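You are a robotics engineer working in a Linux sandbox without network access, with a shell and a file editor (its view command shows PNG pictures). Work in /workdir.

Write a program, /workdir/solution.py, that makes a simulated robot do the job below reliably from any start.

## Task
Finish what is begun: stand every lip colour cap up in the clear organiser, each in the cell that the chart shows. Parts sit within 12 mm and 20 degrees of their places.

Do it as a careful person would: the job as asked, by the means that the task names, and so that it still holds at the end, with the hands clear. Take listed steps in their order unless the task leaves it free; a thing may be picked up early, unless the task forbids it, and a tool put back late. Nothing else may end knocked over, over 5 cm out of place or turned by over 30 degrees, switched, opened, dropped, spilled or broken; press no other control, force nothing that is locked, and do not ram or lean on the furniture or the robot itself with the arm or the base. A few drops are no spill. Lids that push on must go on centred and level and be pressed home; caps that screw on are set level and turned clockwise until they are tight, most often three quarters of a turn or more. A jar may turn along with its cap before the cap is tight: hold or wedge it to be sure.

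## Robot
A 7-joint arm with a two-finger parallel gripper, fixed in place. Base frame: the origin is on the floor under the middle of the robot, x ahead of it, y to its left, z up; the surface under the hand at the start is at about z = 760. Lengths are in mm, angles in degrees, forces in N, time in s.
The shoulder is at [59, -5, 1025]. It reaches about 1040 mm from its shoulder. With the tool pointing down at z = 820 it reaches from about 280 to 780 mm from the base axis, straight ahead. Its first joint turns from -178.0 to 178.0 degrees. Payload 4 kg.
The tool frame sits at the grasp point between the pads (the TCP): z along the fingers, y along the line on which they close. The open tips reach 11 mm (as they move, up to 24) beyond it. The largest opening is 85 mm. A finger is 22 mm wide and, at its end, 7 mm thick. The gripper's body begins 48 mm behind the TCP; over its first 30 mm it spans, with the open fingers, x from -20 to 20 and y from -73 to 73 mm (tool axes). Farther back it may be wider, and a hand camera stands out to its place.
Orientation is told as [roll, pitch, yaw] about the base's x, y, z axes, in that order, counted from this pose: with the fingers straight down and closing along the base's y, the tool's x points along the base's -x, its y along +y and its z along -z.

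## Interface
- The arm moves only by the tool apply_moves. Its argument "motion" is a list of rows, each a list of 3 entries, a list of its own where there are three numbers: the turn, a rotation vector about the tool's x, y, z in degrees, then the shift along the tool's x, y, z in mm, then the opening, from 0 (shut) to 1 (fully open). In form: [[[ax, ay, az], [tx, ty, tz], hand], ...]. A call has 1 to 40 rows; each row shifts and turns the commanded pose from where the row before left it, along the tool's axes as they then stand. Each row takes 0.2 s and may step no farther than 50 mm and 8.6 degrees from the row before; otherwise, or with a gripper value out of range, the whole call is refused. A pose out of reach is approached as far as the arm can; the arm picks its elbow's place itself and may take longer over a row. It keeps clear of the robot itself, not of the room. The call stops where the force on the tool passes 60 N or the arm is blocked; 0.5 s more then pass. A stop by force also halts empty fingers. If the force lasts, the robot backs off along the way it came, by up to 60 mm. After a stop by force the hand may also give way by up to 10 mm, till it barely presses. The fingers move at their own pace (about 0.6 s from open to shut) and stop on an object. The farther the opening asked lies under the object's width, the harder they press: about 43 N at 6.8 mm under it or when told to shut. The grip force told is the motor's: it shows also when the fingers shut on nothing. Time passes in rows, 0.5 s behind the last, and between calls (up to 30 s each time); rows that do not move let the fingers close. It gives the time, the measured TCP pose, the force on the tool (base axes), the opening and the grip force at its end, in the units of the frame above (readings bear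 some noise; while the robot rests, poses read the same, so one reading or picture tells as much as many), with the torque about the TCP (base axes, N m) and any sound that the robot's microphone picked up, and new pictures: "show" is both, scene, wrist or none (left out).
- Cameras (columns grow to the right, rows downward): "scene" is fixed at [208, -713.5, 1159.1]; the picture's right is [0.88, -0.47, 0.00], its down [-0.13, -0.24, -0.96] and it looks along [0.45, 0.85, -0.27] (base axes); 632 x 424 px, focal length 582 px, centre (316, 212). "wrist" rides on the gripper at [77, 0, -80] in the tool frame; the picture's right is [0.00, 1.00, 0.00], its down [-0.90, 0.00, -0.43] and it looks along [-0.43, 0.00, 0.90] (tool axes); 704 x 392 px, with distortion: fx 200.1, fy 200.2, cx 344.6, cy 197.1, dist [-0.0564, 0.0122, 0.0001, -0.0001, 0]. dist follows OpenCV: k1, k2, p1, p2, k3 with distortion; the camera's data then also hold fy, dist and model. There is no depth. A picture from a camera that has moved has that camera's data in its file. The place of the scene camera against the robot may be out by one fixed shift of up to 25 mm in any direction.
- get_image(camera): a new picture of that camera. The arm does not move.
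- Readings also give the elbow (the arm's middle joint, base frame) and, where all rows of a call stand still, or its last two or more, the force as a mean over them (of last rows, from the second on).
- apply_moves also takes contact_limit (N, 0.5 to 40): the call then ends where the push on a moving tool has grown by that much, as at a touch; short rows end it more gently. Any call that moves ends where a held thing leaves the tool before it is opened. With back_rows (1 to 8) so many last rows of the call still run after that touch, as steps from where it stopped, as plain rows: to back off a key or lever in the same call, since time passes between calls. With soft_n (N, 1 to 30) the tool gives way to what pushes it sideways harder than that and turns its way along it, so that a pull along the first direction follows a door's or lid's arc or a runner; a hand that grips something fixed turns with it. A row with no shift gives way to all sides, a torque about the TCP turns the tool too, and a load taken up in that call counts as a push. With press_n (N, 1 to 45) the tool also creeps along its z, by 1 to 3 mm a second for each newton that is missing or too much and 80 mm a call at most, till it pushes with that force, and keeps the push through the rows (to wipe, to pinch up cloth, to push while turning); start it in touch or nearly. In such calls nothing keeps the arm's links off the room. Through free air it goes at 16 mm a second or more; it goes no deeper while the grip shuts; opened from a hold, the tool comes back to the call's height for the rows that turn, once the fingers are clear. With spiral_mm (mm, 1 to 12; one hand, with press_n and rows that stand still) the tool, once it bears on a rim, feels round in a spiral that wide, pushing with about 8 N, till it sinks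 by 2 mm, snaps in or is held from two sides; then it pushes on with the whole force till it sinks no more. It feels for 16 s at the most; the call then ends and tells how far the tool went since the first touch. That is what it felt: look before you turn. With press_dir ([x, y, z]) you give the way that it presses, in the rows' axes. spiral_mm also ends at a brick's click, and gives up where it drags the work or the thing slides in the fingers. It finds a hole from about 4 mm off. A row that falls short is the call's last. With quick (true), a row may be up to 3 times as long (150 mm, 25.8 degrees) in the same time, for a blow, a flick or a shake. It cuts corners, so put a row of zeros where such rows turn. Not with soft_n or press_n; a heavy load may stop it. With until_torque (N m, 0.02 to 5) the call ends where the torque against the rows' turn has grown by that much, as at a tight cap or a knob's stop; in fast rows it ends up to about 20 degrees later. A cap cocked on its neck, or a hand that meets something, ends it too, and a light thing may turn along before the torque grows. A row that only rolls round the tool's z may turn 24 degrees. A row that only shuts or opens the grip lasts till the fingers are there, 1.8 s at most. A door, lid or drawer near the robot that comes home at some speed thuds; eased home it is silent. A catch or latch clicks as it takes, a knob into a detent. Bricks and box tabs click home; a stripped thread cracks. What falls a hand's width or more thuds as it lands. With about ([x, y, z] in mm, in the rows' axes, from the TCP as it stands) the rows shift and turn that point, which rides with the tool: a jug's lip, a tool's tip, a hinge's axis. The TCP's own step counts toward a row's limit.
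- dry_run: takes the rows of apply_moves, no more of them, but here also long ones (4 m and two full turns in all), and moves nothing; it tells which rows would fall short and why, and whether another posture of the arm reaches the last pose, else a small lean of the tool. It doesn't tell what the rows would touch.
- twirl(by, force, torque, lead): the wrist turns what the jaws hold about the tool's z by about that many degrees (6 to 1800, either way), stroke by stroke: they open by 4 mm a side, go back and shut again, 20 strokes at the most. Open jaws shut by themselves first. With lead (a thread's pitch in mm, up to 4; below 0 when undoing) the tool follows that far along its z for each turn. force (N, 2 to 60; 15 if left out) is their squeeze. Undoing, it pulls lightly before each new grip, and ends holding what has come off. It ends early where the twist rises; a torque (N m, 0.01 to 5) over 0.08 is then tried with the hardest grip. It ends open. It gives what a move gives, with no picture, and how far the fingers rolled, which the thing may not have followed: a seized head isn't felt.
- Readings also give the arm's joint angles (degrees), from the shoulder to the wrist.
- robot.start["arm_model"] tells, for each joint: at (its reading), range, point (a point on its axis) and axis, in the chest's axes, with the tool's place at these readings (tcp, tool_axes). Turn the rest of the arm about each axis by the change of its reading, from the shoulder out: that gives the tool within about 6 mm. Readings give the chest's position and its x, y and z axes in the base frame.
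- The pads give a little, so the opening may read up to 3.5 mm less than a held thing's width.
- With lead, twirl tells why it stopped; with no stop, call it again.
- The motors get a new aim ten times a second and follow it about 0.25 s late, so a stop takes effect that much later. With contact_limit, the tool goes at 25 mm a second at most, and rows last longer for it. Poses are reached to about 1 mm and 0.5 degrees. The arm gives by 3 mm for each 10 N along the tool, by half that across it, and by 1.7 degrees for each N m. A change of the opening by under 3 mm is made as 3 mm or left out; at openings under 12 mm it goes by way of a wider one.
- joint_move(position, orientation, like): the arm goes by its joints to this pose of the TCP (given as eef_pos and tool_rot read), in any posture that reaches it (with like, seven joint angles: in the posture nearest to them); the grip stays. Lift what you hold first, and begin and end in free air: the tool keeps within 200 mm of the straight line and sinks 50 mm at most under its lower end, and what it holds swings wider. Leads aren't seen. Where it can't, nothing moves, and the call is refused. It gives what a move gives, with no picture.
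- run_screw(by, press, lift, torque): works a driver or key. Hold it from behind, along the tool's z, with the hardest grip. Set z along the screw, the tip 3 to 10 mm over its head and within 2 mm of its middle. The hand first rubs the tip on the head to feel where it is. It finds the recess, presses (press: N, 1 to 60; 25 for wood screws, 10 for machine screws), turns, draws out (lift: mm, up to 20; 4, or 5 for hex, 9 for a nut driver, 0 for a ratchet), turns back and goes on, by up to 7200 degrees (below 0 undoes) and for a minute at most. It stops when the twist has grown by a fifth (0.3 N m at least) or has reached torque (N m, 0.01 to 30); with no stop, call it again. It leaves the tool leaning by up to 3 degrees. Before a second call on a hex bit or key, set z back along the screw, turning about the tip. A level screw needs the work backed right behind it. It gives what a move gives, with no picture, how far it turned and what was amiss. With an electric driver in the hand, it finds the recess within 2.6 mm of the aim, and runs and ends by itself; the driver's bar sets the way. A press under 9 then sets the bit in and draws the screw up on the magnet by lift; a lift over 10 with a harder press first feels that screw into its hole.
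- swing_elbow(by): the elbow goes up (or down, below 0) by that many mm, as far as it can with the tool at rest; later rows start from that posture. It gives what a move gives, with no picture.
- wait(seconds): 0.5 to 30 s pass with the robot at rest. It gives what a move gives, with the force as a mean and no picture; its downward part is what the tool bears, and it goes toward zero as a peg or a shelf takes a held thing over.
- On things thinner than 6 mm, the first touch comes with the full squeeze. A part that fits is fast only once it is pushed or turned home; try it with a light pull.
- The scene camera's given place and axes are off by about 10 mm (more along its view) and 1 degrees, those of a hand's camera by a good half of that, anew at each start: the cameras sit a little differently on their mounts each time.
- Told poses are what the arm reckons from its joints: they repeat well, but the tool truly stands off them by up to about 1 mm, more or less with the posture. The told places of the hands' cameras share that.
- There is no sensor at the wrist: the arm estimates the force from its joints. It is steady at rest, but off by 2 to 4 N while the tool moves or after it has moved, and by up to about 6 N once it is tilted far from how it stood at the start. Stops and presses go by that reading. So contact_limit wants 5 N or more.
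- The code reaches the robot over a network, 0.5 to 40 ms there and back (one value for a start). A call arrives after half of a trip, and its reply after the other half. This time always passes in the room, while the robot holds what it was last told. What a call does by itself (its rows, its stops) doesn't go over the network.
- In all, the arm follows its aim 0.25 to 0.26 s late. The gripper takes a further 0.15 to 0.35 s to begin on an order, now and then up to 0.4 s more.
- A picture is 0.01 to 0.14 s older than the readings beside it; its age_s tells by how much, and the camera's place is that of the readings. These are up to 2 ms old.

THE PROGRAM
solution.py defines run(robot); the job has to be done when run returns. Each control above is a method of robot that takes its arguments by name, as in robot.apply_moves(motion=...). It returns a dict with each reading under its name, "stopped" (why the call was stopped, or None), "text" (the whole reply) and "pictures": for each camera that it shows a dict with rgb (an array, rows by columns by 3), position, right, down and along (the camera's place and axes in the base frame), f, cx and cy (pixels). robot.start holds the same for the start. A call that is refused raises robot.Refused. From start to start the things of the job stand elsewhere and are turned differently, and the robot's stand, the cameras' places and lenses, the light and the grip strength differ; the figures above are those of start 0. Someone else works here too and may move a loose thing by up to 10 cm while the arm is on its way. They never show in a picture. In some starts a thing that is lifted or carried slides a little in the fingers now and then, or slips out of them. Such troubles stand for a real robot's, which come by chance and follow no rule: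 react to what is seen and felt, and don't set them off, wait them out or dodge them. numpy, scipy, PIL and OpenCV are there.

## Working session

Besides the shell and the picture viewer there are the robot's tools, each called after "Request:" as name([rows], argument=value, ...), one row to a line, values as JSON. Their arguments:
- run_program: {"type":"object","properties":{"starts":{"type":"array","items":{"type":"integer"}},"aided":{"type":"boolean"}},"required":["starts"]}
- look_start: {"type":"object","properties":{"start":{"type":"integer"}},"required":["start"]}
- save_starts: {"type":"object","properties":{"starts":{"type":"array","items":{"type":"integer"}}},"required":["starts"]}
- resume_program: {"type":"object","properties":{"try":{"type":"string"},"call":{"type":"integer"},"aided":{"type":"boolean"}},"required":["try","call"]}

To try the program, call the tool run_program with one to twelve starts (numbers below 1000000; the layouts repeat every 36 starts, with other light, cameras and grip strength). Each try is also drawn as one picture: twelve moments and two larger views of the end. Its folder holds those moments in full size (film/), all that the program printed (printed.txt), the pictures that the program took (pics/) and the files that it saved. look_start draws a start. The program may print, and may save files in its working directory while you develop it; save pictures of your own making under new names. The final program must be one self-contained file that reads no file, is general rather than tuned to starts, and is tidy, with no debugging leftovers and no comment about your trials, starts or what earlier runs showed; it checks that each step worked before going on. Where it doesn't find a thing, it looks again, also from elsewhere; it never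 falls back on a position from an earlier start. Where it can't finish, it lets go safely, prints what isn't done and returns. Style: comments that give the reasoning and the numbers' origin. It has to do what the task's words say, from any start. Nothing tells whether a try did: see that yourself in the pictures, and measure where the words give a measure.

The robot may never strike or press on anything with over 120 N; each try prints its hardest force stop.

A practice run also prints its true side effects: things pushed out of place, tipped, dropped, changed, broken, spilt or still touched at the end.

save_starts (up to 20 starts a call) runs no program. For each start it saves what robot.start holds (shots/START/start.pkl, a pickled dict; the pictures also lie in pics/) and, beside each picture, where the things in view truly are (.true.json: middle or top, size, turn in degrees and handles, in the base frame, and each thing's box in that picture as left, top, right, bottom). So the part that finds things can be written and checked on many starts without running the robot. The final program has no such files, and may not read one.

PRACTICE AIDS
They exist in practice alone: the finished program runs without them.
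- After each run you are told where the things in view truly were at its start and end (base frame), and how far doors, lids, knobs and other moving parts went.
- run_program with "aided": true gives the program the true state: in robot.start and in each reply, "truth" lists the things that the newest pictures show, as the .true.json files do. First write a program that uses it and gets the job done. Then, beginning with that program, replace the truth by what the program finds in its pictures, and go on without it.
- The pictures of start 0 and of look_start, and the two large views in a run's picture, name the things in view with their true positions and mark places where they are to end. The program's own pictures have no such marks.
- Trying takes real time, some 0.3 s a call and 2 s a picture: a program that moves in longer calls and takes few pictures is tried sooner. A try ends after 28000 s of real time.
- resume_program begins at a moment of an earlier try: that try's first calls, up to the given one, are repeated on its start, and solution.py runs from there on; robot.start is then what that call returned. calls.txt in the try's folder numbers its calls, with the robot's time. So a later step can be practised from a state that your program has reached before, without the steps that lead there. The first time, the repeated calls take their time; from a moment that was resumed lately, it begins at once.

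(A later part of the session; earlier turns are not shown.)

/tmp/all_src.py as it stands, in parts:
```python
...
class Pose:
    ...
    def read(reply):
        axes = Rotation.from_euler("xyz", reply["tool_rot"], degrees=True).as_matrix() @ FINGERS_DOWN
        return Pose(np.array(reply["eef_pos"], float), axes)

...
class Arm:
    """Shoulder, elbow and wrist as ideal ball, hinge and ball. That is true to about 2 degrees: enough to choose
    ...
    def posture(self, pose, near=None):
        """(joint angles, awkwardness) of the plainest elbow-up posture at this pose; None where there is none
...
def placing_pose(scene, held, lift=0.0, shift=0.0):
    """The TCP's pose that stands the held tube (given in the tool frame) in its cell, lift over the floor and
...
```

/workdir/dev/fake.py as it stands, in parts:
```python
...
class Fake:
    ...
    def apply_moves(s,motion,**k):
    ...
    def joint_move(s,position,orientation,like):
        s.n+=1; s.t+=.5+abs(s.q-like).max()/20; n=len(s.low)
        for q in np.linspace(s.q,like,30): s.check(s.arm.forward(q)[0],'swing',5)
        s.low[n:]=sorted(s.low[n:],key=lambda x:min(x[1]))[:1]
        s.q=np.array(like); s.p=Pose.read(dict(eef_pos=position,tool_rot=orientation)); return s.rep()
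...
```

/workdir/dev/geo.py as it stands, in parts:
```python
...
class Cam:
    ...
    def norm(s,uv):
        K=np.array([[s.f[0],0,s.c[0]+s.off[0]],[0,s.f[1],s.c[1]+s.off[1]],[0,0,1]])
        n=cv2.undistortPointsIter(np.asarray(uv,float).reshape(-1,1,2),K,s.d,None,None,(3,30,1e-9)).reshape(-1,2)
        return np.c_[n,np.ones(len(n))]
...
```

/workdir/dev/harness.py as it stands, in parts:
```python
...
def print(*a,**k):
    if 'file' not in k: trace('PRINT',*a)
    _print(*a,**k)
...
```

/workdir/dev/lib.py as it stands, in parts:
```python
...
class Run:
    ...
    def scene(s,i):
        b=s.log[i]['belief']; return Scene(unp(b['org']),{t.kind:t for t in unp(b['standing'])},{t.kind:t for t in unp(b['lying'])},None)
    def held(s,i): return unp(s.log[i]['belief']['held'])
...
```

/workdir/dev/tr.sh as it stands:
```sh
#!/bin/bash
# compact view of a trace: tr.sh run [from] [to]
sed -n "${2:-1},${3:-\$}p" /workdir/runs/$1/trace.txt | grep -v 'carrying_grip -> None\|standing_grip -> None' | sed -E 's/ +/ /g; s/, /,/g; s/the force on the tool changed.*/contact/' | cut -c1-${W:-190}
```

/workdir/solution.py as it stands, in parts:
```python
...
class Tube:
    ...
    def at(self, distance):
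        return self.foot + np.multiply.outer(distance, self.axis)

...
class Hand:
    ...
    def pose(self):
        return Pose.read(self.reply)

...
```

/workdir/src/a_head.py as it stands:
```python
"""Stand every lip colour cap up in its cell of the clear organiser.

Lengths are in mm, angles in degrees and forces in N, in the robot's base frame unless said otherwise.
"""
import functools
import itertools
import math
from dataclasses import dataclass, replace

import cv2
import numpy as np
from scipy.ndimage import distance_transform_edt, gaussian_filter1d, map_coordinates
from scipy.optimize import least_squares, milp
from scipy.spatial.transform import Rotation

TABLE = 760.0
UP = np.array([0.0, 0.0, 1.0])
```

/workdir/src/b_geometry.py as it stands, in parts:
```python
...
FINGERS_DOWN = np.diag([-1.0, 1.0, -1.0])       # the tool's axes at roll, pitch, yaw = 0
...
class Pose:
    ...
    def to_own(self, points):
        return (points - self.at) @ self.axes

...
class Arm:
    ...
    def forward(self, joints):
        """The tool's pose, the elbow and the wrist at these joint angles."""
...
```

View /tmp/a.png

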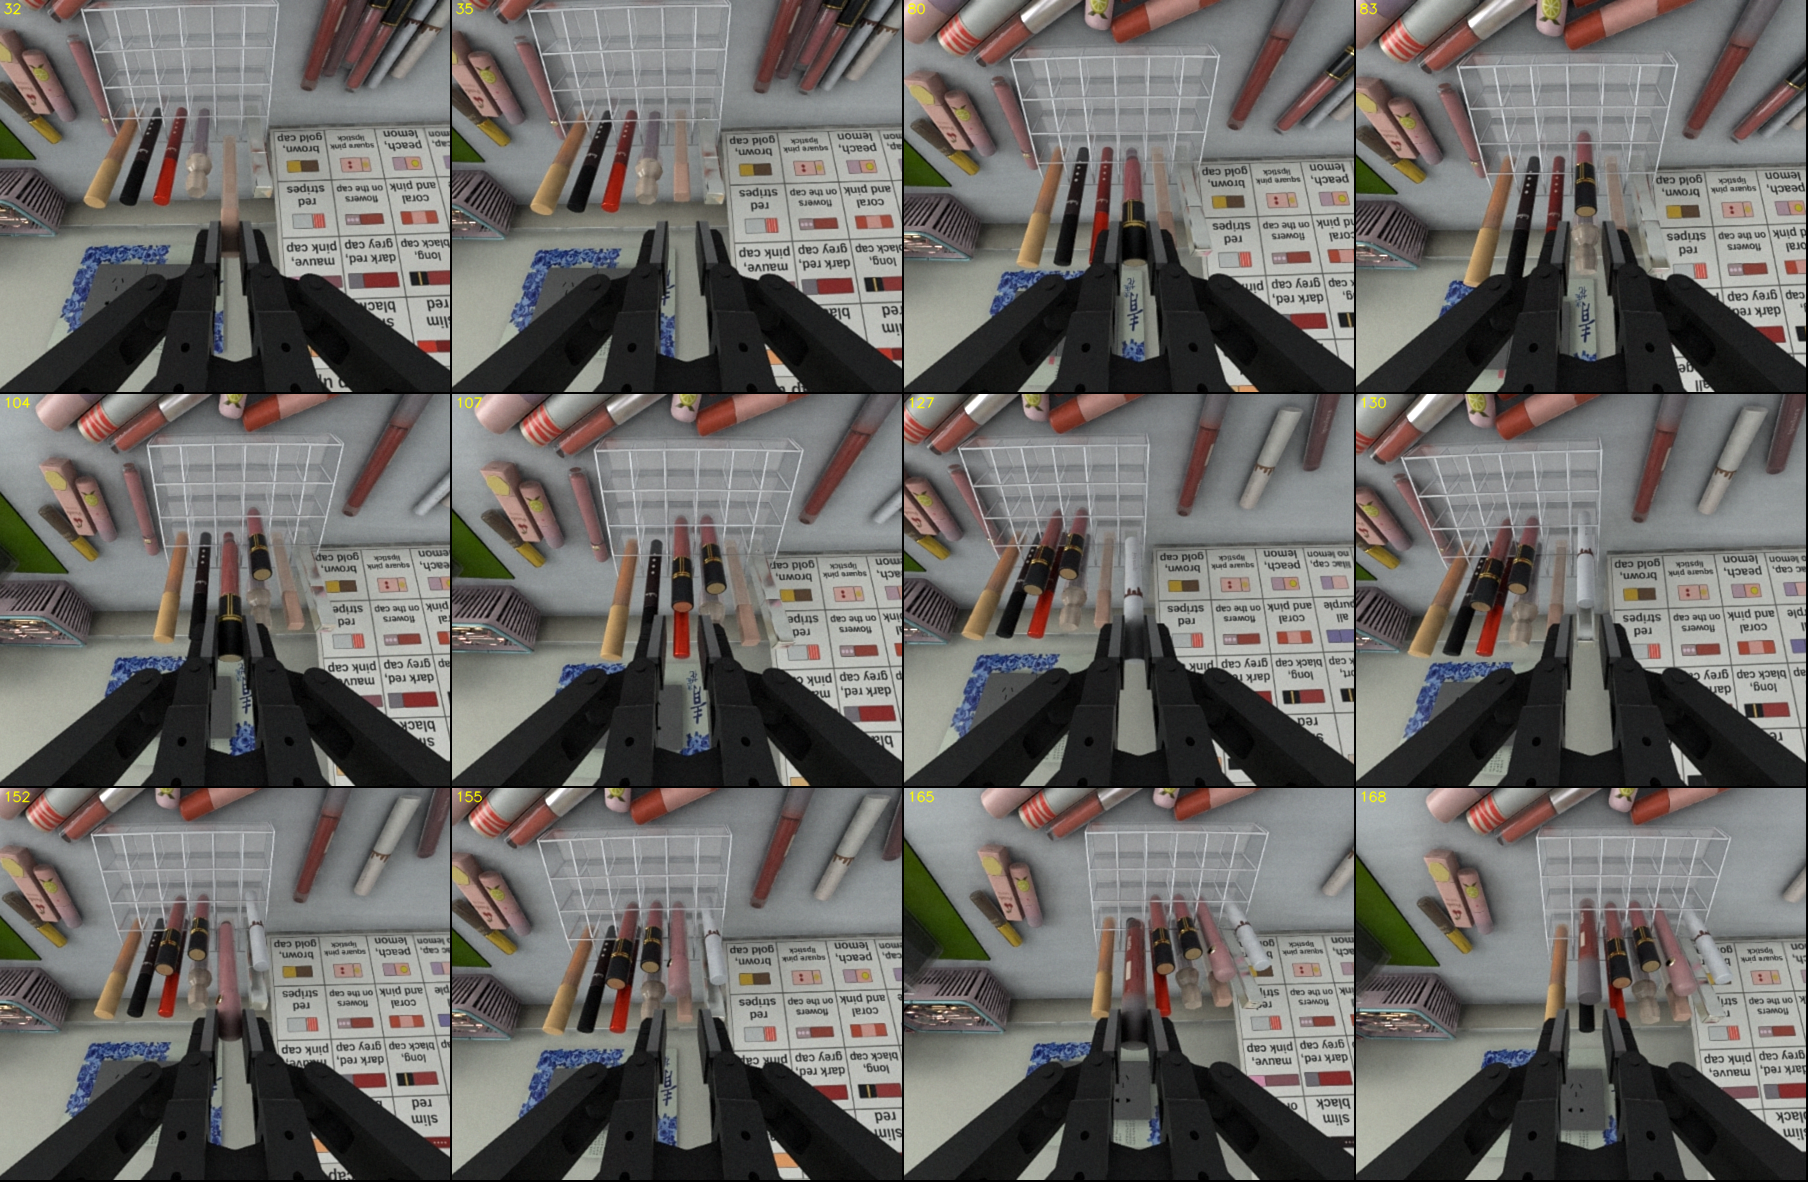

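```bash
cd /workdir; W=170 dev/tr.sh 013_start1 12 199
```

```text
> Job.advance square beige
 carrying_grip -> G(P[ 703.4 -118.9 787.5][ 0. 25. 173.2] w20.0 room2.6 cost1.1) 0.6s
>> Job.pick <square beige [ 759.3 -126. 766.5] h-6.8 z0.00> G(P[ 703.4 -118.9 787.5][ 0. 25. 173.2] w20.0 room2.6 cost1.1)
 #9 apply w46 c35 [559.8,380.2,974.6] [-0.1,20.0,179.8] F [-0.3,-0.6,0.7] g 50.0 0.1 J [ 47 36 6 72 12 57 -48] 
 #10 joint w48 c38 [703.2,-119.3,832.3] [-0.2,24.8,173.2] F [-0.1,0.6,1.0] g 50.0 0.1 J [-13 44 -2 88 -3 23 7] 
 #11 apply w50 c40 [703.4,-118.7,832.7] [0.2,25.3,173.4] F [0.0,0.6,0.8] g 50.0 0.0 J [-12 44 -1 89 -2 22 7] PIC 
>>> Job.refit <square beige [ 759.3 -126. 766.5] h-6.8 z0.00>
 fit_lying -> (<square beige [ 759.8 -125.5 766.5] h-6.8 z0.00>,0.88,1.44,1.00) 0.0s
 fit_lying -> (<long,all pink [769.2 -93.1 768. ] h-7.6 z0.00>,0.86,0.76,0.94) 0.0s
 fit_lying -> (<red,silver cap [681.2 -48.7 767.5] h110.2 z0.00>,0.33,2.22,0.06) 0.0s
 fit_lying -> (<red stripes [671.5 -75.9 769. ] h113.6 z0.00>,0.38,1.93,0.35) 0.0s
 fit_lying -> (<peach,lemon [ 759. -145.3 769. ] h-8.4 z0.00>,0.86,1.25,1.00) 0.0s
 fit_lying -> (<square pink lipstick [ 744.8 -159.7 770.2] h-7.0 z0.00>,0.81,1.05,0.90) 0.0s
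 Job.refit -> <square beige [ 759.8 -125.5 766.5] h-6.8 z0.00> 0.1s
 carrying_grip -> G(P[ 808.6 -130.8 786.9][ 0. 12. 173.2] w20.0 room2.0 cost1.8) 0.6s
 #12 joint w54 c44 [779.1,-126.2,916.3] [0.1,12.2,173.1] F [0.2,-0.9,0.2] g 50.0 0.0 J [-10 57 1 40 -2 71 4] 
 #13 apply w56 c45 [807.6,-130.2,831.7] [-0.2,11.7,173.0] F [0.0,0.8,0.0] g 50.0 0.0 J [-10 67 1 34 -2 68 4] PIC 
>>> Job.refit <square beige [ 759.8 -125.5 766.5] h-6.8 z0.00>
 fit_lying -> (<square beige [ 760.2 -125.5 766.5] h-6.4 z0.00>,0.83,1.28,1.01) 0.0s
 fit_lying -> (<long,all pink [772.2 -93.4 768. ] h-7.6 z0.00>,0.64,1.36,0.54) 0.0s
 fit_lying -> (<red,silver cap [683.7 -50.9 767.5] h98.0 z0.00>,0.00,7.70,0.00) 0.0s
 fit_lying -> (<red stripes [679.1 -75.3 769. ] h107.2 z0.00>,0.06,5.96,0.01) 0.0s
 fit_lying -> (<peach,lemon [ 759.4 -145.4 769. ] h-8.0 z0.00>,0.83,0.96,1.03) 0.0s
 fit_lying -> (<square pink lipstick [ 745.1 -160.4 770.2] h-10.0 z0.00>,0.81,1.36,0.48) 0.0s
 Job.refit -> <square beige [ 760.2 -125.5 766.5] h-6.4 z0.00> 0.1s
 carrying_grip -> G(P[ 809. -130.5 786.9][ 0. 12. 173.6] w20.0 room2.2 cost1.5) 0.6s
 #14 apply w58 c48 [809.5,-130.9,813.8] [0.1,12.2,173.9] F [-0.6,-0.8,0.2] g 20.3 0.1 J [-10 68 1 35 -2 65 5] 
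 #15 apply w59 c50 [809.0,-130.3,786.4] [-0.1,11.9,173.6] F [-0.7,-0.5,1.1] g 19.9 0.1 J [-10 69 1 36 -2 62 5] 
 #16 apply w61 c51 [809.0,-130.3,786.4] [-0.1,11.9,173.6] F [-0.7,-0.6,1.1] g 11.9 38.9 J [-10 69 1 36 -2 62 5] 
 #17 apply w62 c52 [809.1,-130.2,831.7] [-0.1,11.9,173.6] F [-1.2,-0.5,-1.0] g 11.9 38.4 J [-10 67 1 33 -2 68 5] 
 Job.pick -> True 2.1s
>> Job.lay_down 
 free_spot -> P[ 618.5 -204.6 786.4][ -0.1 11.9 -18.3] 0.2s
 #18 apply w64 c54 [808.6,-130.4,882.0] [-0.1,11.9,173.6] F [0.2,0.0,0.5] g 11.9 39.0 J [-10 65 1 28 -2 75 4] 
 #19 joint w72 c63 [618.8,-204.9,816.3] [-0.2,12.0,-18.2] F [0.2,0.0,-1.1] g 11.9 39.1 J [ -8 62 32 52 -26 84 -165] 
 #20 apply w74 c64 [617.9,-204.2,798.5] [0.3,11.9,-18.6] F [0.7,0.4,-0.7] g 11.9 38.5 J [ -9 63 31 53 -27 82 -165] 
 #21 apply w76 c66 [619.0,-204.5,786.3] [-0.2,11.9,-18.2] F [-0.4,0.6,1.0] g 11.9 39.1 J [ -8 64 31 53 -27 81 -164] 
 #22 apply w77 c67 [617.8,-204.3,831.8] [-0.2,11.9,-18.2] F [1.0,0.1,-0.8] g 22.8 0.0 J [ -8 61 32 51 -26 85 -165] 
> Job.advance square beige
 standing_grip -> G(P[ 606.6 -200.5 781.5][ 0. 62. 161.8] w21.0 room3.0 cost0.0) 0.0s
>> Job.pick <square beige [ 665.6 -219.8 766.5] h161.8 z0.00> G(P[ 606.6 -200.5 781.5][ 0. 62. 161.8] w21.0 room3.0 cost0.0)
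 #23 apply w81 c70 [589.8,-194.9,856.6] [-0.2,11.9,-18.2] F [0.2,1.1,0.3] g 22.8 0.0 J [ -6 55 33 60 -24 83 -163] 
 #24 joint w87 c79 [606.5,-200.8,912.1] [0.0,61.8,161.7] F [0.2,0.5,0.8] g 22.8 0.0 J [-17 36 6 133 7 -50 -6] 
 #25 apply w90 c80 [607.1,-199.6,825.4] [0.3,62.2,162.0] F [0.1,0.0,3.1] g 50.0 0.0 J [-17 52 6 132 5 -67 -5] PIC 
>>> Job.refit <square beige [ 665.6 -219.8 766.5] h161.8 z0.00>
 fit_lying -> (<square beige [ 664.9 -219.3 766.5] h162.2 z0.00>,0.92,1.21,1.00) 0.0s
 Job.refit -> <square beige [ 664.9 -219.3 766.5] h162.2 z0.00> 0.0s
 standing_grip -> G(P[ 605.8 -200.4 781.5][ 0. 62. 162.2] w21.0 room3.0 cost0.0) 0.0s
 #26 apply w91 c82 [605.8,-201.0,808.3] [0.3,62.2,162.5] F [0.8,0.3,1.8] g 20.6 0.2 J [-18 55 6 132 6 -69 -5] 
 #27 apply w93 c84 [605.6,-200.1,781.3] [-0.1,61.7,162.2] F [0.1,0.1,1.2] g 20.6 0.0 J [-18 60 6 130 5 -72 -5] 
 #28 apply w94 c86 [605.6,-200.2,781.4] [-1.0,62.0,161.3] F [0.0,-0.2,1.6] g 11.9 38.8 J [-18 60 6 130 6 -72 -5] 
 #29 apply w96 c87 [605.5,-200.2,826.2] [0.0,61.7,162.2] F [-0.5,1.0,0.3] g 11.9 38.9 J [-18 52 6 132 6 -66 -5] 
 Job.pick -> True 1.9s
>> Job.insert 
 #30 apply w102 c90 [605.6,-199.9,911.5] [-0.1,61.8,162.2] F [0.2,0.1,1.2] g 11.9 39.1 J [-18 36 6 133 8 -51 -6] 
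 #31 joint w115 c102 [640.5,41.9,956.5] [0.0,-28.0,-1.3] F [-0.1,-0.2,-0.9] g 11.9 38.9 J [ -8 26 -20 99 26 30 152] 
 #32 apply w119 c103 [769.7,50.7,954.5] [0.1,-28.0,-1.3] F [-0.7,0.1,-0.9] g 11.9 38.6 J [ -4 42 -19 70 25 43 158] PIC 
 fit_organiser -> (P[747.1 13.9 760. ][180. 0. 178.8],0.97) 0.1s
 seating -> (6.50,0) 0.0s
 #33 apply w123 c107 [770.3,51.4,912.5] [0.0,-28.0,-1.3] F [0.3,0.5,1.2] g 11.9 38.5 J [ -4 45 -18 74 26 37 155] 
 #34 apply w125 c108 [770.3,51.4,912.8] [0.0,-28.0,-1.3] F [0.5,0.4,1.5] g 16.8 0.0 J [ -4 45 -18 74 26 37 155] 
 #35 apply w128 c109 [770.5,51.9,948.4] [0.1,-28.0,-1.3] F [-0.2,1.2,0.7] g 16.8 0.0 J [ -4 43 -19 71 25 42 157] PIC 
 Job.insert -> True 2.6s
> Job.advance short,black cap
 standing_grip -> G(P[663.8 182.4 781.5][ 0. 62. 173.] w11.0 room-4.6 cost7.6) 0.0s
 carrying_grip -> G(P[650. 184.3 789.8][-12.3 35.4 165.8] w19.0 room-0.5 cost5.1) 1.4s
 carrying_grip -> G(P[654.5 219.9 789.5][-12.3 35.4 164.8] w15.5 room1.2 cost3.6) 1.2s
 carrying_grip -> G(P[762. 185. 786.8][ 0. -12. -6.6] w19.0 room-1.0 cost4.6) 1.2s
 carrying_grip -> G(P[764.5 138.4 786.8][ -0. -12. -5.] w25.0 room-1.0 cost4.8) 1.4s
 carrying_grip -> G(P[635.3 164.2 785.1][ 0. 0. 176.2] w22.0 room3.0 cost0.6) 0.4s
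>> Job.pick <mauve,pink cap [696.4 160.1 767. ] h176.2 z0.00> G(P[635.3 164.2 785.1][ 0. 0. 176.2] w22.0 room3.0 cost0.6)
 #36 apply w137 c116 [740.0,49.0,947.7] [0.0,-28.0,-1.3] F [0.0,-0.9,1.3] g 16.8 0.1 J [ -5 39 -19 78 26 38 155] 
 #37 joint w144 c125 [635.4,164.5,830.5] [0.0,0.2,176.3] F [-0.4,0.6,-0.3] g 16.8 0.0 J [ 16 50 1 69 -1 60 -19] 
 #38 apply w147 c127 [634.9,163.7,829.2] [-0.3,-0.2,176.3] F [0.0,0.1,-0.1] g 50.0 0.1 J [ 16 50 1 69 -1 61 -18] PIC 
>>> Job.refit <mauve,pink cap [696.4 160.1 767. ] h176.2 z0.00>
 fit_lying -> (<mauve,pink cap [695.2 159.9 767. ] h175.8 z0.00>,0.84,1.38,1.00) 0.0s
 fit_lying -> (<short,black cap [706.5 179.9 768. ] h171.4 z0.00>,0.78,1.32,1.00) 0.0s
 fit_lying -> (<long,black cap [724. 194. 768.] h172.6 z0.00>,0.77,0.97,0.86) 0.0s
 fit_lying -> (<dark red,grey cap [713. 143.2 768.5] h176.2 z0.00>,0.80,1.09,0.88) 0.0s
 Job.refit -> <mauve,pink cap [695.2 159.9 767. ] h175.8 z0.00> 0.1s
 carrying_grip -> G(P[642.8 163.8 785.1][ 0. 0. 175.8] w22.0 room3.0 cost0.4) 0.2s
 #39 apply w149 c129 [643.6,163.9,812.1] [0.5,-0.1,175.8] F [0.5,0.0,0.9] g 22.0 0.0 J [ 16 53 2 67 -1 60 -19] 
 #40 apply w151 c132 [641.8,164.0,784.4] [0.1,0.2,175.8] F [0.4,-0.2,0.8] g 21.7 0.0 J [ 16 54 1 69 -1 56 -19] 
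 #41 apply w152 c133 [641.8,163.9,784.6] [0.1,0.2,175.8] F [0.4,-0.2,1.2] g 13.6 38.6 J [ 16 54 1 69 -1 56 -19] 
 #42 apply w154 c134 [643.2,163.7,829.1] [-0.3,-0.2,175.8] F [0.7,1.0,0.9] g 13.6 39.0 J [ 16 51 1 67 -1 62 -19] 
 Job.pick -> True 0.7s
>> Job.lay_down 
 free_spot -> P[586.4 267.7 785. ][ -0.3 -0.2 -155.5] 0.2s
 #43 joint w157 c136 [586.1,268.5,814.4] [-0.3,-0.3,-155.5] F [-0.2,0.7,-0.4] g 13.6 38.3 J [27 51 0 71 0 58 -2] 
 #44 apply w158 c137 [586.8,267.0,797.7] [-0.3,-0.2,-155.5] F [-0.7,0.7,0.0] g 13.6 39.2 J [27 52 0 72 0 56 -2] 
 #45 apply w160 c139 [585.9,267.7,785.1] [-0.3,-0.2,-155.5] F [-0.6,-0.3,1.0] g 13.6 38.7 J [27 53 0 73 0 54 -2] 
 #46 apply w161 c141 [586.8,267.5,830.1] [-0.3,-0.1,-155.6] F [-0.5,0.3,0.1] g 24.1 0.0 J [27 50 0 71 0 60 -2] 
> Job.advance short,black cap
 standing_grip -> G(P[663.3 182.4 781.5][ 0. 62. 171.4] w16.0 room-4.0 cost7.1) 0.0s
 carrying_grip -> G(P[649.4 183.6 789.8][-12.3 35.4 164.2] w22.0 room1.9 cost2.7) 1.3s
>> Job.pick <short,black cap [706.5 179.9 768. ] h171.4 z0.00> G(P[649.4 183.6 789.8][-12.3 35.4 164.2] w22.0 room1.9 cost2.7)
 #47 joint w166 c146 [649.0,183.2,834.6] [-12.2,35.4,164.5] F [-0.6,1.6,0.2] g 24.1 0.0 J [ 34 40 17 109 -7 -4 -29] 
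 #48 apply w168 c148 [649.4,184.1,834.7] [-12.2,35.4,164.0] F [-0.8,1.6,0.0] g 50.0 0.1 J [ 35 41 18 108 -7 -3 -30] PIC 
>>> Job.refit <short,black cap [706.5 179.9 768. ] h171.4 z0.00>
 fit_lying -> (<short,black cap [706.1 180. 768. ] h173.0 z0.00>,0.75,1.23,1.00) 0.0s
 fit_lying -> (<long,black cap [724.2 194.9 768. ] h170.6 z0.00>,0.85,0.86,1.00) 0.0s
 fit_lying -> (<dark red,grey cap [711.1 144.2 768.5] h174.0 z0.00>,0.81,0.84,0.86) 0.0s
 Job.refit -> <short,black cap [706.1 180. 768. ] h173.0 z0.00> 0.1s
 carrying_grip -> G(P[649. 183.1 789.8][-12.3 35.4 165.8] w24.0 room3.0 cost1.7) 1.3s
 #49 apply w172 c151 [649.6,183.1,816.3] [-12.3,35.0,165.7] F [-0.2,0.6,-0.3] g 24.1 0.0 J [ 31 42 14 109 -6 -6 -28] 
 #50 apply w174 c153 [649.1,183.1,789.2] [-12.6,35.6,165.6] F [0.2,1.5,1.1] g 24.1 0.1 J [ 32 46 15 110 -2 -11 -34] 
 #51 apply w175 c154 [649.2,183.0,790.2] [-12.6,35.7,165.6] F [-0.6,1.4,2.6] g 0.0 29.8 J [ 32 46 15 110 -2 -11 -34] 
 #52 apply w176 c155 [648.9,183.2,789.0] [-12.6,35.7,165.6] F [0.3,1.1,0.9] g 24.1 0.1 J [ 32 46 15 110 -2 -11 -34] 
 #53 apply w177 c156 [648.8,183.4,835.1] [-12.1,35.6,165.9] F [0.5,1.1,-0.2] g 24.1 0.0 J [ 33 40 16 109 -2 -4 -33] 
 Job.pick -> False 1.7s
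> Job.advance short,black cap
 standing_grip -> G(P[663. 182.2 781.5][ 0. 62. 173.] w18.0 room-2.8 cost5.8) 0.0s
 carrying_grip -> G(P[649. 183.1 789.8][-12.3 35.4 165.8] w24.0 room3.0 cost1.7) 1.1s
>> Job.pick <short,black cap [706.1 180. 768. ] h173.0 z0.00> G(P[649. 183.1 789.8][-12.3 35.4 165.8] w24.0 room3.0 cost1.7)
 #54 joint w181 c160 [648.7,183.1,834.8] [-12.1,35.6,165.9] F [0.8,0.7,0.4] g 24.1 0.1 J [ 31 40 14 109 -22 -4 -11] 
 #55 apply w183 c161 [648.8,183.1,834.9] [-12.4,35.1,165.7] F [0.2,0.2,0.0] g 50.0 0.0 J [ 31 40 13 109 -22 -4 -11] PIC 
>>> Job.refit <short,black cap [706.1 180. 768. ] h173.0 z0.00>
 fit_lying -> (<short,black cap [712. 183.8 768. ] h165.0 z0.00>,0.74,1.35,1.00) 0.0s
 fit_lying -> (<long,black cap [723.4 195.1 768. ] h174.4 z0.00>,0.68,1.03,1.00) 0.0s
 fit_lying -> (<dark red,grey cap [710.4 142.2 768.5] h176.6 z0.00>,0.73,1.14,0.86) 0.0s
 Job.refit -> <short,black cap [712. 183.8 768. ] h165.0 z0.00> 0.1s
 carrying_grip -> G(P[655.9 194.8 789.8][-12.3 35.4 157.8] w24.0 room-0.4 cost5.2) 1.4s
 #56 apply w187 c165 [656.4,194.5,815.3] [-12.4,35.5,158.0] F [-0.3,0.6,-0.1] g 24.1 0.1 J [ 42 45 25 106 -30 -2 -17] 
 #57 apply w188 c167 [655.8,195.2,790.4] [-12.3,35.4,157.5] F [-0.2,0.9,0.9] g 24.1 0.0 J [ 41 48 22 106 -30 -5 -18] 
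 #58 apply w190 c168 [655.7,195.5,791.8] [-12.4,35.5,157.4] F [-1.1,0.3,4.2] g 0.0 29.3 J [ 41 48 22 106 -30 -5 -18] 
 #59 apply w191 c169 [655.8,195.2,790.5] [-12.4,35.5,157.5] F [-0.3,0.9,0.8] g 24.1 0.1 J [ 41 48 22 106 -30 -5 -18] 
 #60 apply w192 c170 [656.2,195.1,835.3] [-12.1,34.9,158.2] F [0.5,0.9,-0.1] g 24.1 0.0 J [ 44 44 28 105 -30 3 -17] 
 Job.pick -> False 1.7s
> Job.advance short,black cap
 standing_grip -> G(P[670.4 194.9 781.5][ 0. 62. 165.] w24.0 room-4.6 cost7.7) 0.0s
 carrying_grip -> G(P[655.9 194.8 789.8][-12.3 35.4 157.8] w24.0 room-0.4 cost5.2) 1.4s
 carrying_grip -> G(P[654.7 220.9 789.5][ 12.3 -35.4 -15.2] w13.5 room0.3 cost4.5) 1.3s
 carrying_grip -> G(P[659.3 202.7 789.8][ 12.3 35.4 -178.4] w19.0 room-1.0 cost5.8) 1.4s
 carrying_grip -> G(P[702.2 142.7 785. ][ 0. 0. -3.4] w25.0 room3.0 cost0.2) 0.1s
>> Job.pick <short,black cap [712. 183.8 768. ] h165.0 z0.00> G(P[655.9 194.8 789.8][-12.3 35.4 157.8] w24.0 room-0.4 cost5.2)
 #61 joint w200 c176 [655.8,195.0,834.5] [-12.4,35.5,157.9] F [0.1,0.5,0.5] g 24.1 0.0 J [ 44 44 27 105 -30 1 -17] 
 #62 apply w202 c178 [655.8,195.1,834.6] [-12.4,35.5,157.9] F [0.3,0.5,0.8] g 50.0 0.0 J [ 44 44 27 105 -30 1 -17] PIC 
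>>> Job.refit <short,black cap [712. 183.8 768. ] h165.0 z0.00>
 fit_lying -> (<short,black cap [713.3 176.9 768. ] h157.6 z0.00>,0.79,0.91,1.00) 0.0s
 fit_lying -> (<slim white,crusted [720.3 218.6 766.2] h169.0 z0.00>,0.91,1.20,1.00) 0.0s
 fit_lying -> (<long,black cap [727.6 199.2 768. ] h162.8 z0.00>,0.80,0.99,1.00) 0.0s
 fit_lying -> (<dark red,grey cap [710.9 142.5 768.5] h175.8 z0.00>,0.80,0.99,0.96) 0.0s
 Job.refit -> <short,black cap [713.3 176.9 768. ] h157.6 z0.00> 0.1s
 carrying_grip -> G(P[724.4 171.8 785.1][ 0. 0. -22.4] w19.0 room1.0 cost2.0) 1.3s
 #63 joint w210 c188 [695.3,164.9,855.0] [0.2,-0.2,-22.5] F [0.5,-0.5,-0.7] g 50.0 0.0 J [ 13 57 -3 49 3 74 142] 
 #64 apply w213 c189 [724.1,171.4,830.1] [-0.3,0.0,-22.5] F [0.0,0.0,0.5] g 50.0 0.1 J [ 14 65 -3 38 3 78 142] PIC 
>>> Job.refit <short,black cap [713.3 176.9 768. ] h157.6 z0.00>
 fit_lying -> (<short,black cap [712.5 173. 768. ] h160.2 z0.00>,0.72,1.21,1.00) 0.0s
 fit_lying -> (<slim white,crusted [722.4 217.8 766.2] h170.2 z0.00>,0.87,1.42,0.80) 0.0s
 fit_lying -> (<long,black cap [727.6 197.3 768. ] h164.6 z0.00>,0.73,1.40,0.78) 0.0s
 fit_lying -> (<dark red,grey cap [712.6 141.1 768.5] h176.6 z0.00>,0.77,0.92,0.98) 0.0s
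 Job.refit -> <short,black cap [712.5 173. 768. ] h160.2 z0.00> 0.1s
 carrying_grip -> G(P[718.3 170.9 785.1][ 0. 0. -19.8] w20.0 room1.6 cost1.4) 0.9s
 #65 apply w216 c192 [718.8,171.2,811.2] [0.1,0.2,-19.7] F [0.0,-0.2,0.5] g 19.9 0.1 J [ 13 64 -4 42 3 74 144] 
 #66 apply w217 c194 [717.0,171.0,784.2] [0.1,0.2,-19.7] F [0.2,0.9,-0.3] g 19.9 0.0 J [ 14 66 -2 44 2 71 145] 
 #67 apply w218 c195 [717.2,171.0,784.3] [0.1,0.2,-19.7] F [0.1,0.9,-0.3] g 16.1 38.7 J [ 14 66 -2 44 2 71 145] 
 #68 apply w220 c196 [718.8,170.9,830.9] [-0.2,-0.2,-19.7] F [0.7,-0.4,-0.1] g 16.1 38.6 J [ 14 63 -2 41 2 76 145] 
 Job.pick -> True 3.2s
>> Job.lay_down 
 free_spot -> P[624.3 337.4 784.3][-0.2 -0.2 28.4] 0.1s
 #69 joint w224 c199 [624.5,337.9,814.8] [0.0,-0.1,28.2] F [0.0,0.2,-0.3] g 16.1 38.7 J [ 21 63 -27 50 25 72 165] 
 #70 apply w226 c200 [624.6,336.9,796.0] [-0.5,-0.3,28.7] F [0.8,0.3,0.4] g 16.1 38.9 J [ 21 64 -27 52 26 69 165] 
 #71 apply w228 c201 [624.4,337.2,784.2] [0.0,-0.1,28.2] F [0.8,-0.1,1.1] g 16.1 39.2 J [ 21 65 -27 52 26 68 165] 
 #72 apply w229 c203 [624.0,337.3,829.7] [-0.3,-0.4,28.4] F [-0.5,0.3,-0.3] g 25.5 0.0 J [ 21 61 -28 50 26 72 165] 
> Job.advance short,black cap
 standing_grip -> G(P[582. 314.5 781.5][ 0. 62. -151.8] w24.0 room3.0 cost0.0) 0.0s
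>> Job.pick <short,black cap [620. 334.8 768. ] h-151.8 z0.00> G(P[582. 314.5 781.5][ 0. 62. -151.8] w24.0 room3.0 cost0.0)
 #73 joint w236 c212 [581.8,314.8,912.2] [-0.2,62.1,-151.8] F [0.3,-0.2,-0.5] g 25.5 0.1 J [ 28 38 -6 128 -8 -48 7] 
 #74 apply w239 c214 [581.9,313.8,825.3] [-0.1,61.9,-152.3] F [0.9,0.4,0.4] g 49.7 0.1 J [ 29 52 -6 127 -7 -61 5] PIC 
>>> Job.refit <short,black cap [620. 334.8 768. ] h-151.8 z0.00>
 fit_lying -> (<short,black cap [617. 334.9 768. ] h-154.0 z0.00>,0.65,1.06,1.00) 0.0s
 Job.refit -> <short,black cap [617. 334.9 768. ] h-154.0 z0.00> 0.0s
 standing_grip -> G(P[578.3 316.1 781.5][ 0. 62. -154.] w24.0 room3.0 cost0.0) 0.0s
 #75 apply w240 c216 [578.7,316.6,808.3] [-0.1,61.9,-153.8] F [-0.4,0.8,0.3] g 23.4 0.0 J [ 31 55 -6 126 -10 -64 5] 
 #76 apply w242 c218 [578.4,315.0,781.3] [0.9,62.0,-153.5] F [0.2,-0.1,-0.6] g 23.4 0.0 J [ 32 60 -6 125 -11 -68 5] 
 #77 apply w243 c219 [578.3,315.1,781.4] [0.9,62.1,-153.5] F [0.3,0.1,-0.5] g 16.1 39.0 J [ 32 60 -6 125 -11 -68 5] 
 #78 apply w244 c220 [577.4,315.6,825.9] [-0.5,62.0,-154.2] F [1.9,0.0,0.2] g 16.1 38.9 J [ 31 52 -6 127 -11 -62 5] 
 Job.pick -> True 0.9s
>> Job.insert 
 #79 joint w258 c232 [675.9,23.6,940.8] [0.0,-28.0,-1.3] F [-1.5,0.5,-0.3] g 16.1 39.1 J [-11 32 -22 93 29 31 152] 
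 #80 apply w261 c233 [747.2,27.1,915.9] [-0.1,-28.1,-1.3] F [-0.8,0.4,0.1] g 16.1 38.5 J [ -9 42 -22 80 30 35 154] PIC 
 fit_organiser -> (P[747.3 13.6 760. ][180. 0. 178.8],0.92) 0.0s
 seating -> (0.50,0) 0.0s
 #81 apply w266 c238 [746.9,26.0,868.0] [0.3,-27.7,-1.0] F [0.3,0.8,2.1] g 16.1 38.3 J [ -8 46 -20 82 32 29 152] 
 #82 apply w267 c239 [746.7,26.1,867.1] [0.3,-27.7,-1.0] F [0.9,0.8,0.1] g 19.6 0.0 J [ -8 46 -20 82 32 29 152] 
 #83 apply w269 c240 [746.8,25.8,902.8] [0.3,-27.8,-1.0] F [0.6,1.0,0.4] g 19.6 0.1 J [-10 43 -22 80 31 34 154] PIC 
 Job.insert -> True 0.6s
```

```bash
cd /workdir; for r in 013_start1 013_start13 013_start19; do grep -v "^ *File\|^  \+[~^]\|^    [a-z]" runs/$r/trace.txt | tail -9 | cut -c1-200; tail -2 runs/$r/calls.txt | cut -c1-300; done; grep -n "joint" runs/013_start*/trace.txt | grep -- "-28\.\|-27\." | cut -c1-180
```

```text
   #234 apply w635 c645 [558.3, -61.6, 826.8] [0.0, 61.9, 145.2] F [0.2, 1.2, 0.9] g 17.8 38.9 J [ 22  52   4 136 -50 -64  -9]   
   Job.pick -> True 2.9s
>> Job.insert 
   #235 apply w638 c646 [558.8, -61.7, 851.6] [-0.1, 61.9, 145.2] F [0.5, 0.8, 1.2] g 17.8 39.3 J [ 22  47   5 136 -51 -61  -6]   
Traceback (most recent call last):
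Refused: it found no way there; nothing moved

234 644.6 s apply_moves
235 646.4 s apply_moves
   #25 apply w82 c79 [588.1, -146.6, 781.5] [0.3, 62.0, 166.8] F [-2.1, -5.0, 3.9] g 11.8 35.6 J [-12  61   7 136   5 -80  -5]   
   #26 apply w84 c80 [588.4, -146.3, 827.1] [-0.5, 61.8, 166.6] F [-1.2, -4.2, 3.4] g 11.8 35.6 J [-13  52   7 138   7 -73  -5]   
   Job.pick -> True 1.5s
>> Job.insert 
Traceback (most recent call last):
Refused: it found no way there; nothing moved

25 78.9 s apply_moves
26 80.0 s apply_moves
   #223 apply w566 c583 [543.3, -239.7, 826.5] [0.0, 61.9, 157.5] F [0.1, -0.6, -1.2] g 16.1 21.3 J [-29  53   2 140   8 -74   0]   
   Job.pick -> True 1.0s
>> Job.insert 
   #224 apply w570 c586 [543.2, -238.9, 946.5] [0.0, 62.1, 158.1] F [1.8, 1.2, -1.7] g 16.1 20.9 J [-30  28   1 139  11 -49  -4]   
Traceback (most recent call last):
Refused: it found no way there; nothing moved

223 583.0 s apply_moves
224 585.5 s apply_moves
runs/013_start1/trace.txt:68:   #31 joint w115 c102 [640.5, 41.9, 956.5] [0.0, -28.0, -1.3] F [-0.1, -0.2, -0.9] g 11.9 38.9 J [ -8  26 -20  99  26  30 152]   
runs/013_start1/trace.txt:192:   #79 joint w258 c232 [675.9, 23.6, 940.8] [0.0, -28.0, -1.3] F [-1.5, 0.5, -0.3] g 16.1 39.1 J [-11  32 -22  93  29  31 152]   
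runs/013_start1/trace.txt:241:   #103 joint w314 c290 [716.1, 1.1, 956.1] [0.2, -27.8, -1.5] F [0.5, 0.1, -0.8] g 16.1 39.1 J [-19  38 -32  83  34  40 153]   
runs/013_start1/trace.txt:288:   #126 joint w365 c346 [715.0, 73.2, 957.1] [-0.1, -28.1, -1.0] F [-0.2, 1.5, 0.0] g 12.2 39.2 J [ -4  36 -22  83  29  38 150]   
runs/013_start1/trace.txt:337:   #151 joint w426 c420 [617.4, 42.9, 945.0] [-0.1, -27.8, -1.3] F [0.3, 0.8, -0.7] g 16.1 38.7 J [ -9  25 -21 104  29  28 148]   
runs/013_start1/trace.txt:362:   #164 joint w458 c458 [615.1, -19.7, 945.9] [0.0, -27.6, -1.3] F [0.4, 1.3, -1.3] g 17.5 38.9 J [-27  27 -35 104  35  29 151]   
runs/013_start1/trace.txt:409:   #189 joint w535 c541 [612.3, -40.2, 959.5] [0.1, -27.8, -1.1] F [0.2, 0.8, 0.2] g 14.0 38.6 J [  16   23   29  105  -30   30 -150]   
runs/013_start19/trace.txt:56:   #29 joint w114 c104 [688.7, 0.5, 1041.2] [0.2, -28.1, -1.6] F [1.8, -0.5, -1.9] g 12.0 21.0 J [-21  30 -36  80  28  49 158]   
runs/013_start19/trace.txt:488:   #178 joint w476 c471 [625.3, 23.4, 957.0] [-0.1, -28.3, -1.2] F [0.8, -0.5, -0.3] g 12.4 21.0 J [-14  25 -25 102  29  29 150]   
```

```bash
cd /workdir; cat > /tmp/v.py <<'E'
exec(open('/workdir/dev/lib.py').read())
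R=Run('013_start13'); S=R.scene(26); h=R.held(26); print(h, S.organiser)
print(R.log[0]['arm_model']); print(R.log[0]['chest position'])
arm=Arm(R.log[0]); print(arm.shoulder)
p=placing_pose(S,h,49); print(p, arm.posture(p))
E
python /tmp/v.py; cat dev/exp_base.py | head -40
```

```text
Tube(kind=<__main__.Kind object at 0x7f29e6b8b890>, foot=array([ 41.34,  -0.  , 109.69]), axis=array([-0.47,  0.  , -0.88])) Pose(at=array([476.81, 101.48, 760.  ]), axes=array([[ 1.  ,  0.08,  0.  ],
       [-0.08,  1.  ,  0.  ],
       [ 0.  ,  0.  ,  1.  ]]))
{'at': [-138.18, -37.52, -82.21, 79.3, -38.31, 103.15, -132.22], 'range': [[-175.0, 175.0], [-126.0, 126.0], [-175.0, 175.0], [2.0, 145.0], [-175.0, 175.0], [-117.0, 117.0], [-175.0, 175.0]], 'point': [[60.0, 0.0, -128.4], [56.4, 4.0, 0.0], [147.6, 94.2, 166.9], [247.4, 182.3, 329.9], [388.2, 34.8, 373.6], [457.7, -41.4, 397.8], [458.0, -41.3, 230.4]], 'axis': [[0.0, 0.0, 1.0], [0.6668, -0.7452, 0.0], [-0.4538, -0.4061, -0.7932], [0.676, 0.423, -0.6034], [-0.6548, 0.7205, -0.2284], [0.74, 0.6726, 0.0002], [-0.0008, 0.0005, 1.0]], 'slides': [False, False, False, False, False, False, False], 'tcp': [458.1, -41.4, 88.3], 'tool_axes': [[-1.0, -0.0007, -0.0008], [-0.0007, 1.0, -0.0005], [0.0008, -0.0005, -1.0]]}
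[0.0, -0.1, 1024.9]
[  60.    -0.1 1024.9]
Pose(at=array([502.15, 137.13, 954.25]), axes=array([[-0.88,  0.08,  0.47],
       [ 0.07,  1.  , -0.04],
       [-0.47,  0.  , -0.88]])) (array([ 38.82,  13.53,  14.75, 118.05,  23.32,  26.06, 131.37]), np.float64(0.09275820414506664))
import numpy as np, pickle, math, time
from scipy.spatial.transform import Rotation as Rot
R0=np.diag([-1.,1,-1])
def pose(r): return np.array(r['eef_pos'],float), Rot.from_euler('xyz',r['tool_rot'],degrees=True).as_matrix()@R0
def ori(yaw,pitch=0,roll=0): return Rot.from_euler('xyz',[roll,pitch,yaw],degrees=True).as_matrix()@R0
class X:
    def __init__(s,robot):
        s.r=robot; s.last=robot.start; s.log=[robot.start]; s.hand=1.0; s.t0=time.time(); s.ypr=np.array([0.,0,0])
    def rec(s,r,tag=''):
        s.last=r; s.log.append(r)
        print(len(s.log)-1,tag,'wall %.1f'%(time.time()-s.t0),'clock',r['clock'],r['eef_pos'],r['tool_rot'],'F',r['wrist_force'],'w',r['grip_width'],r['gripper_force'],'J',r['joint angles'],'STOP',r['stopped'],file=open('trace.txt','a'))
        return r
    def go(s,p1,ypr=None,hand=None,show='wrist',step=45,still=1,**kw):
        p,R=pose(s.last); p1=np.array(p1,float)
        ypr=s.ypr if ypr is None else np.array((list(ypr)+[0,0])[:3],float)
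        if hand is not None: s.hand=hand
        n=int(max(1,math.ceil(np.linalg.norm(p1-p)/step),math.ceil(np.linalg.norm(ypr-s.ypr)/7.5)))
        rows=[];Rc=R
        for i in range(n):
            Rn=ori(*(s.ypr+(ypr-s.ypr)*(i+1)/n))
            rows.append([Rot.from_matrix(Rc.T@Rn).as_rotvec(degrees=True).tolist(),(Rc.T@(p1-p)/n).tolist(),s.hand]);Rc=Rn
        rows+=[[[0,0,0],[0,0,0],s.hand]]*still
        s.ypr=ypr
        while len(rows)>40:
            s.rec(s.r.apply_moves(motion=rows[:40],**kw)); rows=rows[40:]
        if show: kw['show']=show
        return s.rec(s.r.apply_moves(motion=rows,**kw),str(p1.round(1))+str(ypr))
    def save(s): pickle.dump(s.log,open('log.pkl','wb'))
```

```bash
cd /workdir; cat src/a_head.py src/b_geometry.py > solution.py; cat >> solution.py <<'E'
def run(robot):
    arm=Arm.__new__(Arm); arm.shoulder=np.array([60,0,1024.9])
    r=robot.start; q0=np.array(r['joint angles']); q1=np.array([38.82,13.53,14.75,118.05,23.32,26.06,131.37])
    print(sorted(r.keys()))
    def jm(q,tag,like=True):
        nonlocal r
        p=arm.forward(q)[0]
        o=Rotation.from_matrix(p.axes@FINGERS_DOWN).as_euler('xyz',degrees=True)
        c=r['clock']
        try:
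            r=robot.joint_move(position=p.at.tolist(),orientation=o.tolist(),**({'like':list(map(float,q))} if like else {}))
            print(tag,'ok',p.at.round(),np.round(r['joint angles']),'t %.1f'%(r['clock']-c)); return True
        except robot.Refused as e:
            print(tag,p.at.round(),'REF',str(e)[:40]); return False
    for f in (1,.9,.8,.7,.6,.5,.4,.3,.2,.1):
        if jm(q0+f*(q1-q0),f): break
    jm(q1,'rest')
    print('back'); jm(q0,'back direct') or (jm((q0+q1)/2,'half') and jm(q0,'half2'))
    q=q1.copy(); q[6]=q0[6]; jm(q,'no j7'); jm(q1,'j7'); 
    jm((q0+q1)/2,'half') and jm(q0,'half2')
    # rows along the joint path
    rows=[]; pose=Pose.read(r)
    for f in np.linspace(0,1,27)[1:]:
        p=arm.forward(q0+f*(q1-q0))[0]
        rows.append([Rotation.from_matrix(pose.axes.T@p.axes).as_rotvec(degrees=True).tolist(),pose.to_own(p.at).tolist(),0]); pose=p
    print(max(np.linalg.norm(x[0]) for x in rows),max(np.linalg.norm(x[1]) for x in rows))
    print(robot.dry_run(motion=rows)['text'][:600])
    c=r['clock']; r=robot.apply_moves(motion=rows); print(r['eef_pos'],r['tool_rot'],r['joint angles'],r['clock']-c,r['stopped'])
E
```

```text
(no output)
```

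Request:
resume_program(try="013_start13", call=26, aided=true)

```text
start 13: the program ran to its end; ended at 130 s after 13 calls; force stops 0; side effects: lip nude/cap is still touched; picture: runs/014_start13/film.png
truly, at the start (base frame, mm): clear lipstick organiser middle [478.0, 102.0, 791.0], turned -94.0 degrees; black lipstick middle [568.0, 135.0, 770.0], turned -166.0 degrees; pale pink lemon-print lip gloss middle [611.0, 59.0, 769.0], turned 76.0 degrees; lilac-cap lip gloss middle [619.0, -67.0, 769.0], turned 22.0 degrees; peach lemon-print lip gloss middle [787.0, -50.0, 769.0], turned -97.0 degrees; square pink lipstick middle [671.0, -107.0, 771.0], turned -98.0 degrees; gold-cap lip gloss middle [759.0, -145.0, 768.0], turned -80.0 degrees; crusted cream lip oil middle [683.0, 281.0, 768.0], turned 81.0 degrees; silver-cap lip gloss middle [638.0, -18.0, 768.0], turned 24.0 degrees; purple lip cream middle [578.0, -55.0, 768.0], turned -14.0 degrees; coral and pink lip tint middle [620.0, 115.0, 768.0], turned -161.0 degrees; flower-cap lip gloss middle [606.0, 101.0, 767.0], turned 15.0 degrees; red-striped lip tint middle [631.0, -46.0, 769.0], turned 23.0 degrees; crusted white lip tint middle [687.0, 262.0, 766.0], turned 82.0 degrees; clear pink lip gloss middle [758.0, -7.0, 768.0], turned -86.0 degrees; short pink black-cap lip gloss middle [672.0, 224.0, 768.0], turned 83.0 degrees
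truly, at the end (base frame, mm): clear lipstick organiser middle [543.0, 194.0, 811.0], turned -155.0 degrees; black lipstick middle [568.0, 126.0, 770.0], turned 168.0 degrees; pale pink lemon-print lip gloss middle [610.0, 58.0, 769.0], turned 76.0 degrees; lilac-cap lip gloss middle [619.0, -67.0, 769.0], turned 22.0 degrees; peach lemon-print lip gloss middle [787.0, -50.0, 769.0], turned -97.0 degrees; square pink lipstick middle [671.0, -107.0, 771.0], turned -98.0 degrees; gold-cap lip gloss middle [759.0, -145.0, 768.0], turned -80.0 degrees; crusted cream lip oil middle [683.0, 281.0, 768.0], turned 81.0 degrees; silver-cap lip gloss middle [639.0, -18.0, 768.0], turned 27.0 degrees; purple lip cream middle [577.0, -56.0, 769.0], turned -14.0 degrees; coral and pink lip tint middle [630.0, 136.0, 768.0], turned 20.0 degrees; flower-cap lip gloss middle [619.0, 116.0, 767.0], turned 17.0 degrees; red-striped lip tint middle [631.0, -46.0, 769.0], turned 23.0 degrees; crusted white lip tint middle [687.0, 263.0, 766.0], turned 78.0 degrees; clear pink lip gloss middle [758.0, -7.0, 768.0], turned -86.0 degrees; short pink black-cap lip gloss middle [672.0, 234.0, 768.0], turned 77.0 degrees
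['arm_model', 'chest axes', 'chest position', 'clock', 'eef_pos', 'elbow', 'ft_torque', 'grip_width', 'gripper_force', 'joint angles', "joints allow a turn about the tool's z of", 'pictures', 'stopped', 'text', 'tool_rot', 'truth', 'wrist_force']
1 [502. 137. 954.] REF it found no way there; nothing moved
0.9 [525. 130. 928.] REF it found no way there; nothing moved
0.8 ok [546. 118. 905.] [ 27.  21.  12. 122.  21.   6. 104.] t 9.0
rest ok [502. 137. 954.] [ 39.  13.  14. 118.  24.  26. 131.] t 2.0
back
back direct [ 587. -148.  829.] REF it found no way there; nothing moved
half ok [594.  49. 853.] [ 12.  32.  11. 128.  16. -22.  63.] t 5.2
half2 ok [ 587. -148.  829.] [-14.  52.   7. 138.   7. -73.  -5.] t 4.8
no j7 ok [502. 137. 954.] [ 38.  13.  14. 118.  24.  26.  -6.] t 5.7
j7 ok [502. 137. 954.] [ 39.  13.  15. 119.  23.  26. 132.] t 7.6
half ok [594.  49. 853.] [ 13.  33.  11. 128.  15. -23.  64.] t 5.2
half2 ok [ 587. -148.  829.] [-14.  52.   6. 139.   7. -73.  -4.] t 4.8
7.36073326549779 17.758248314469274
every row is in reach
[503.2, 137.2, 955.9] [-0.1, -27.9, -4.5] [4.0, 15.3, -27.1, 116.8, 43.4, 32.8, 113.0] 5.700000000000003 None
```

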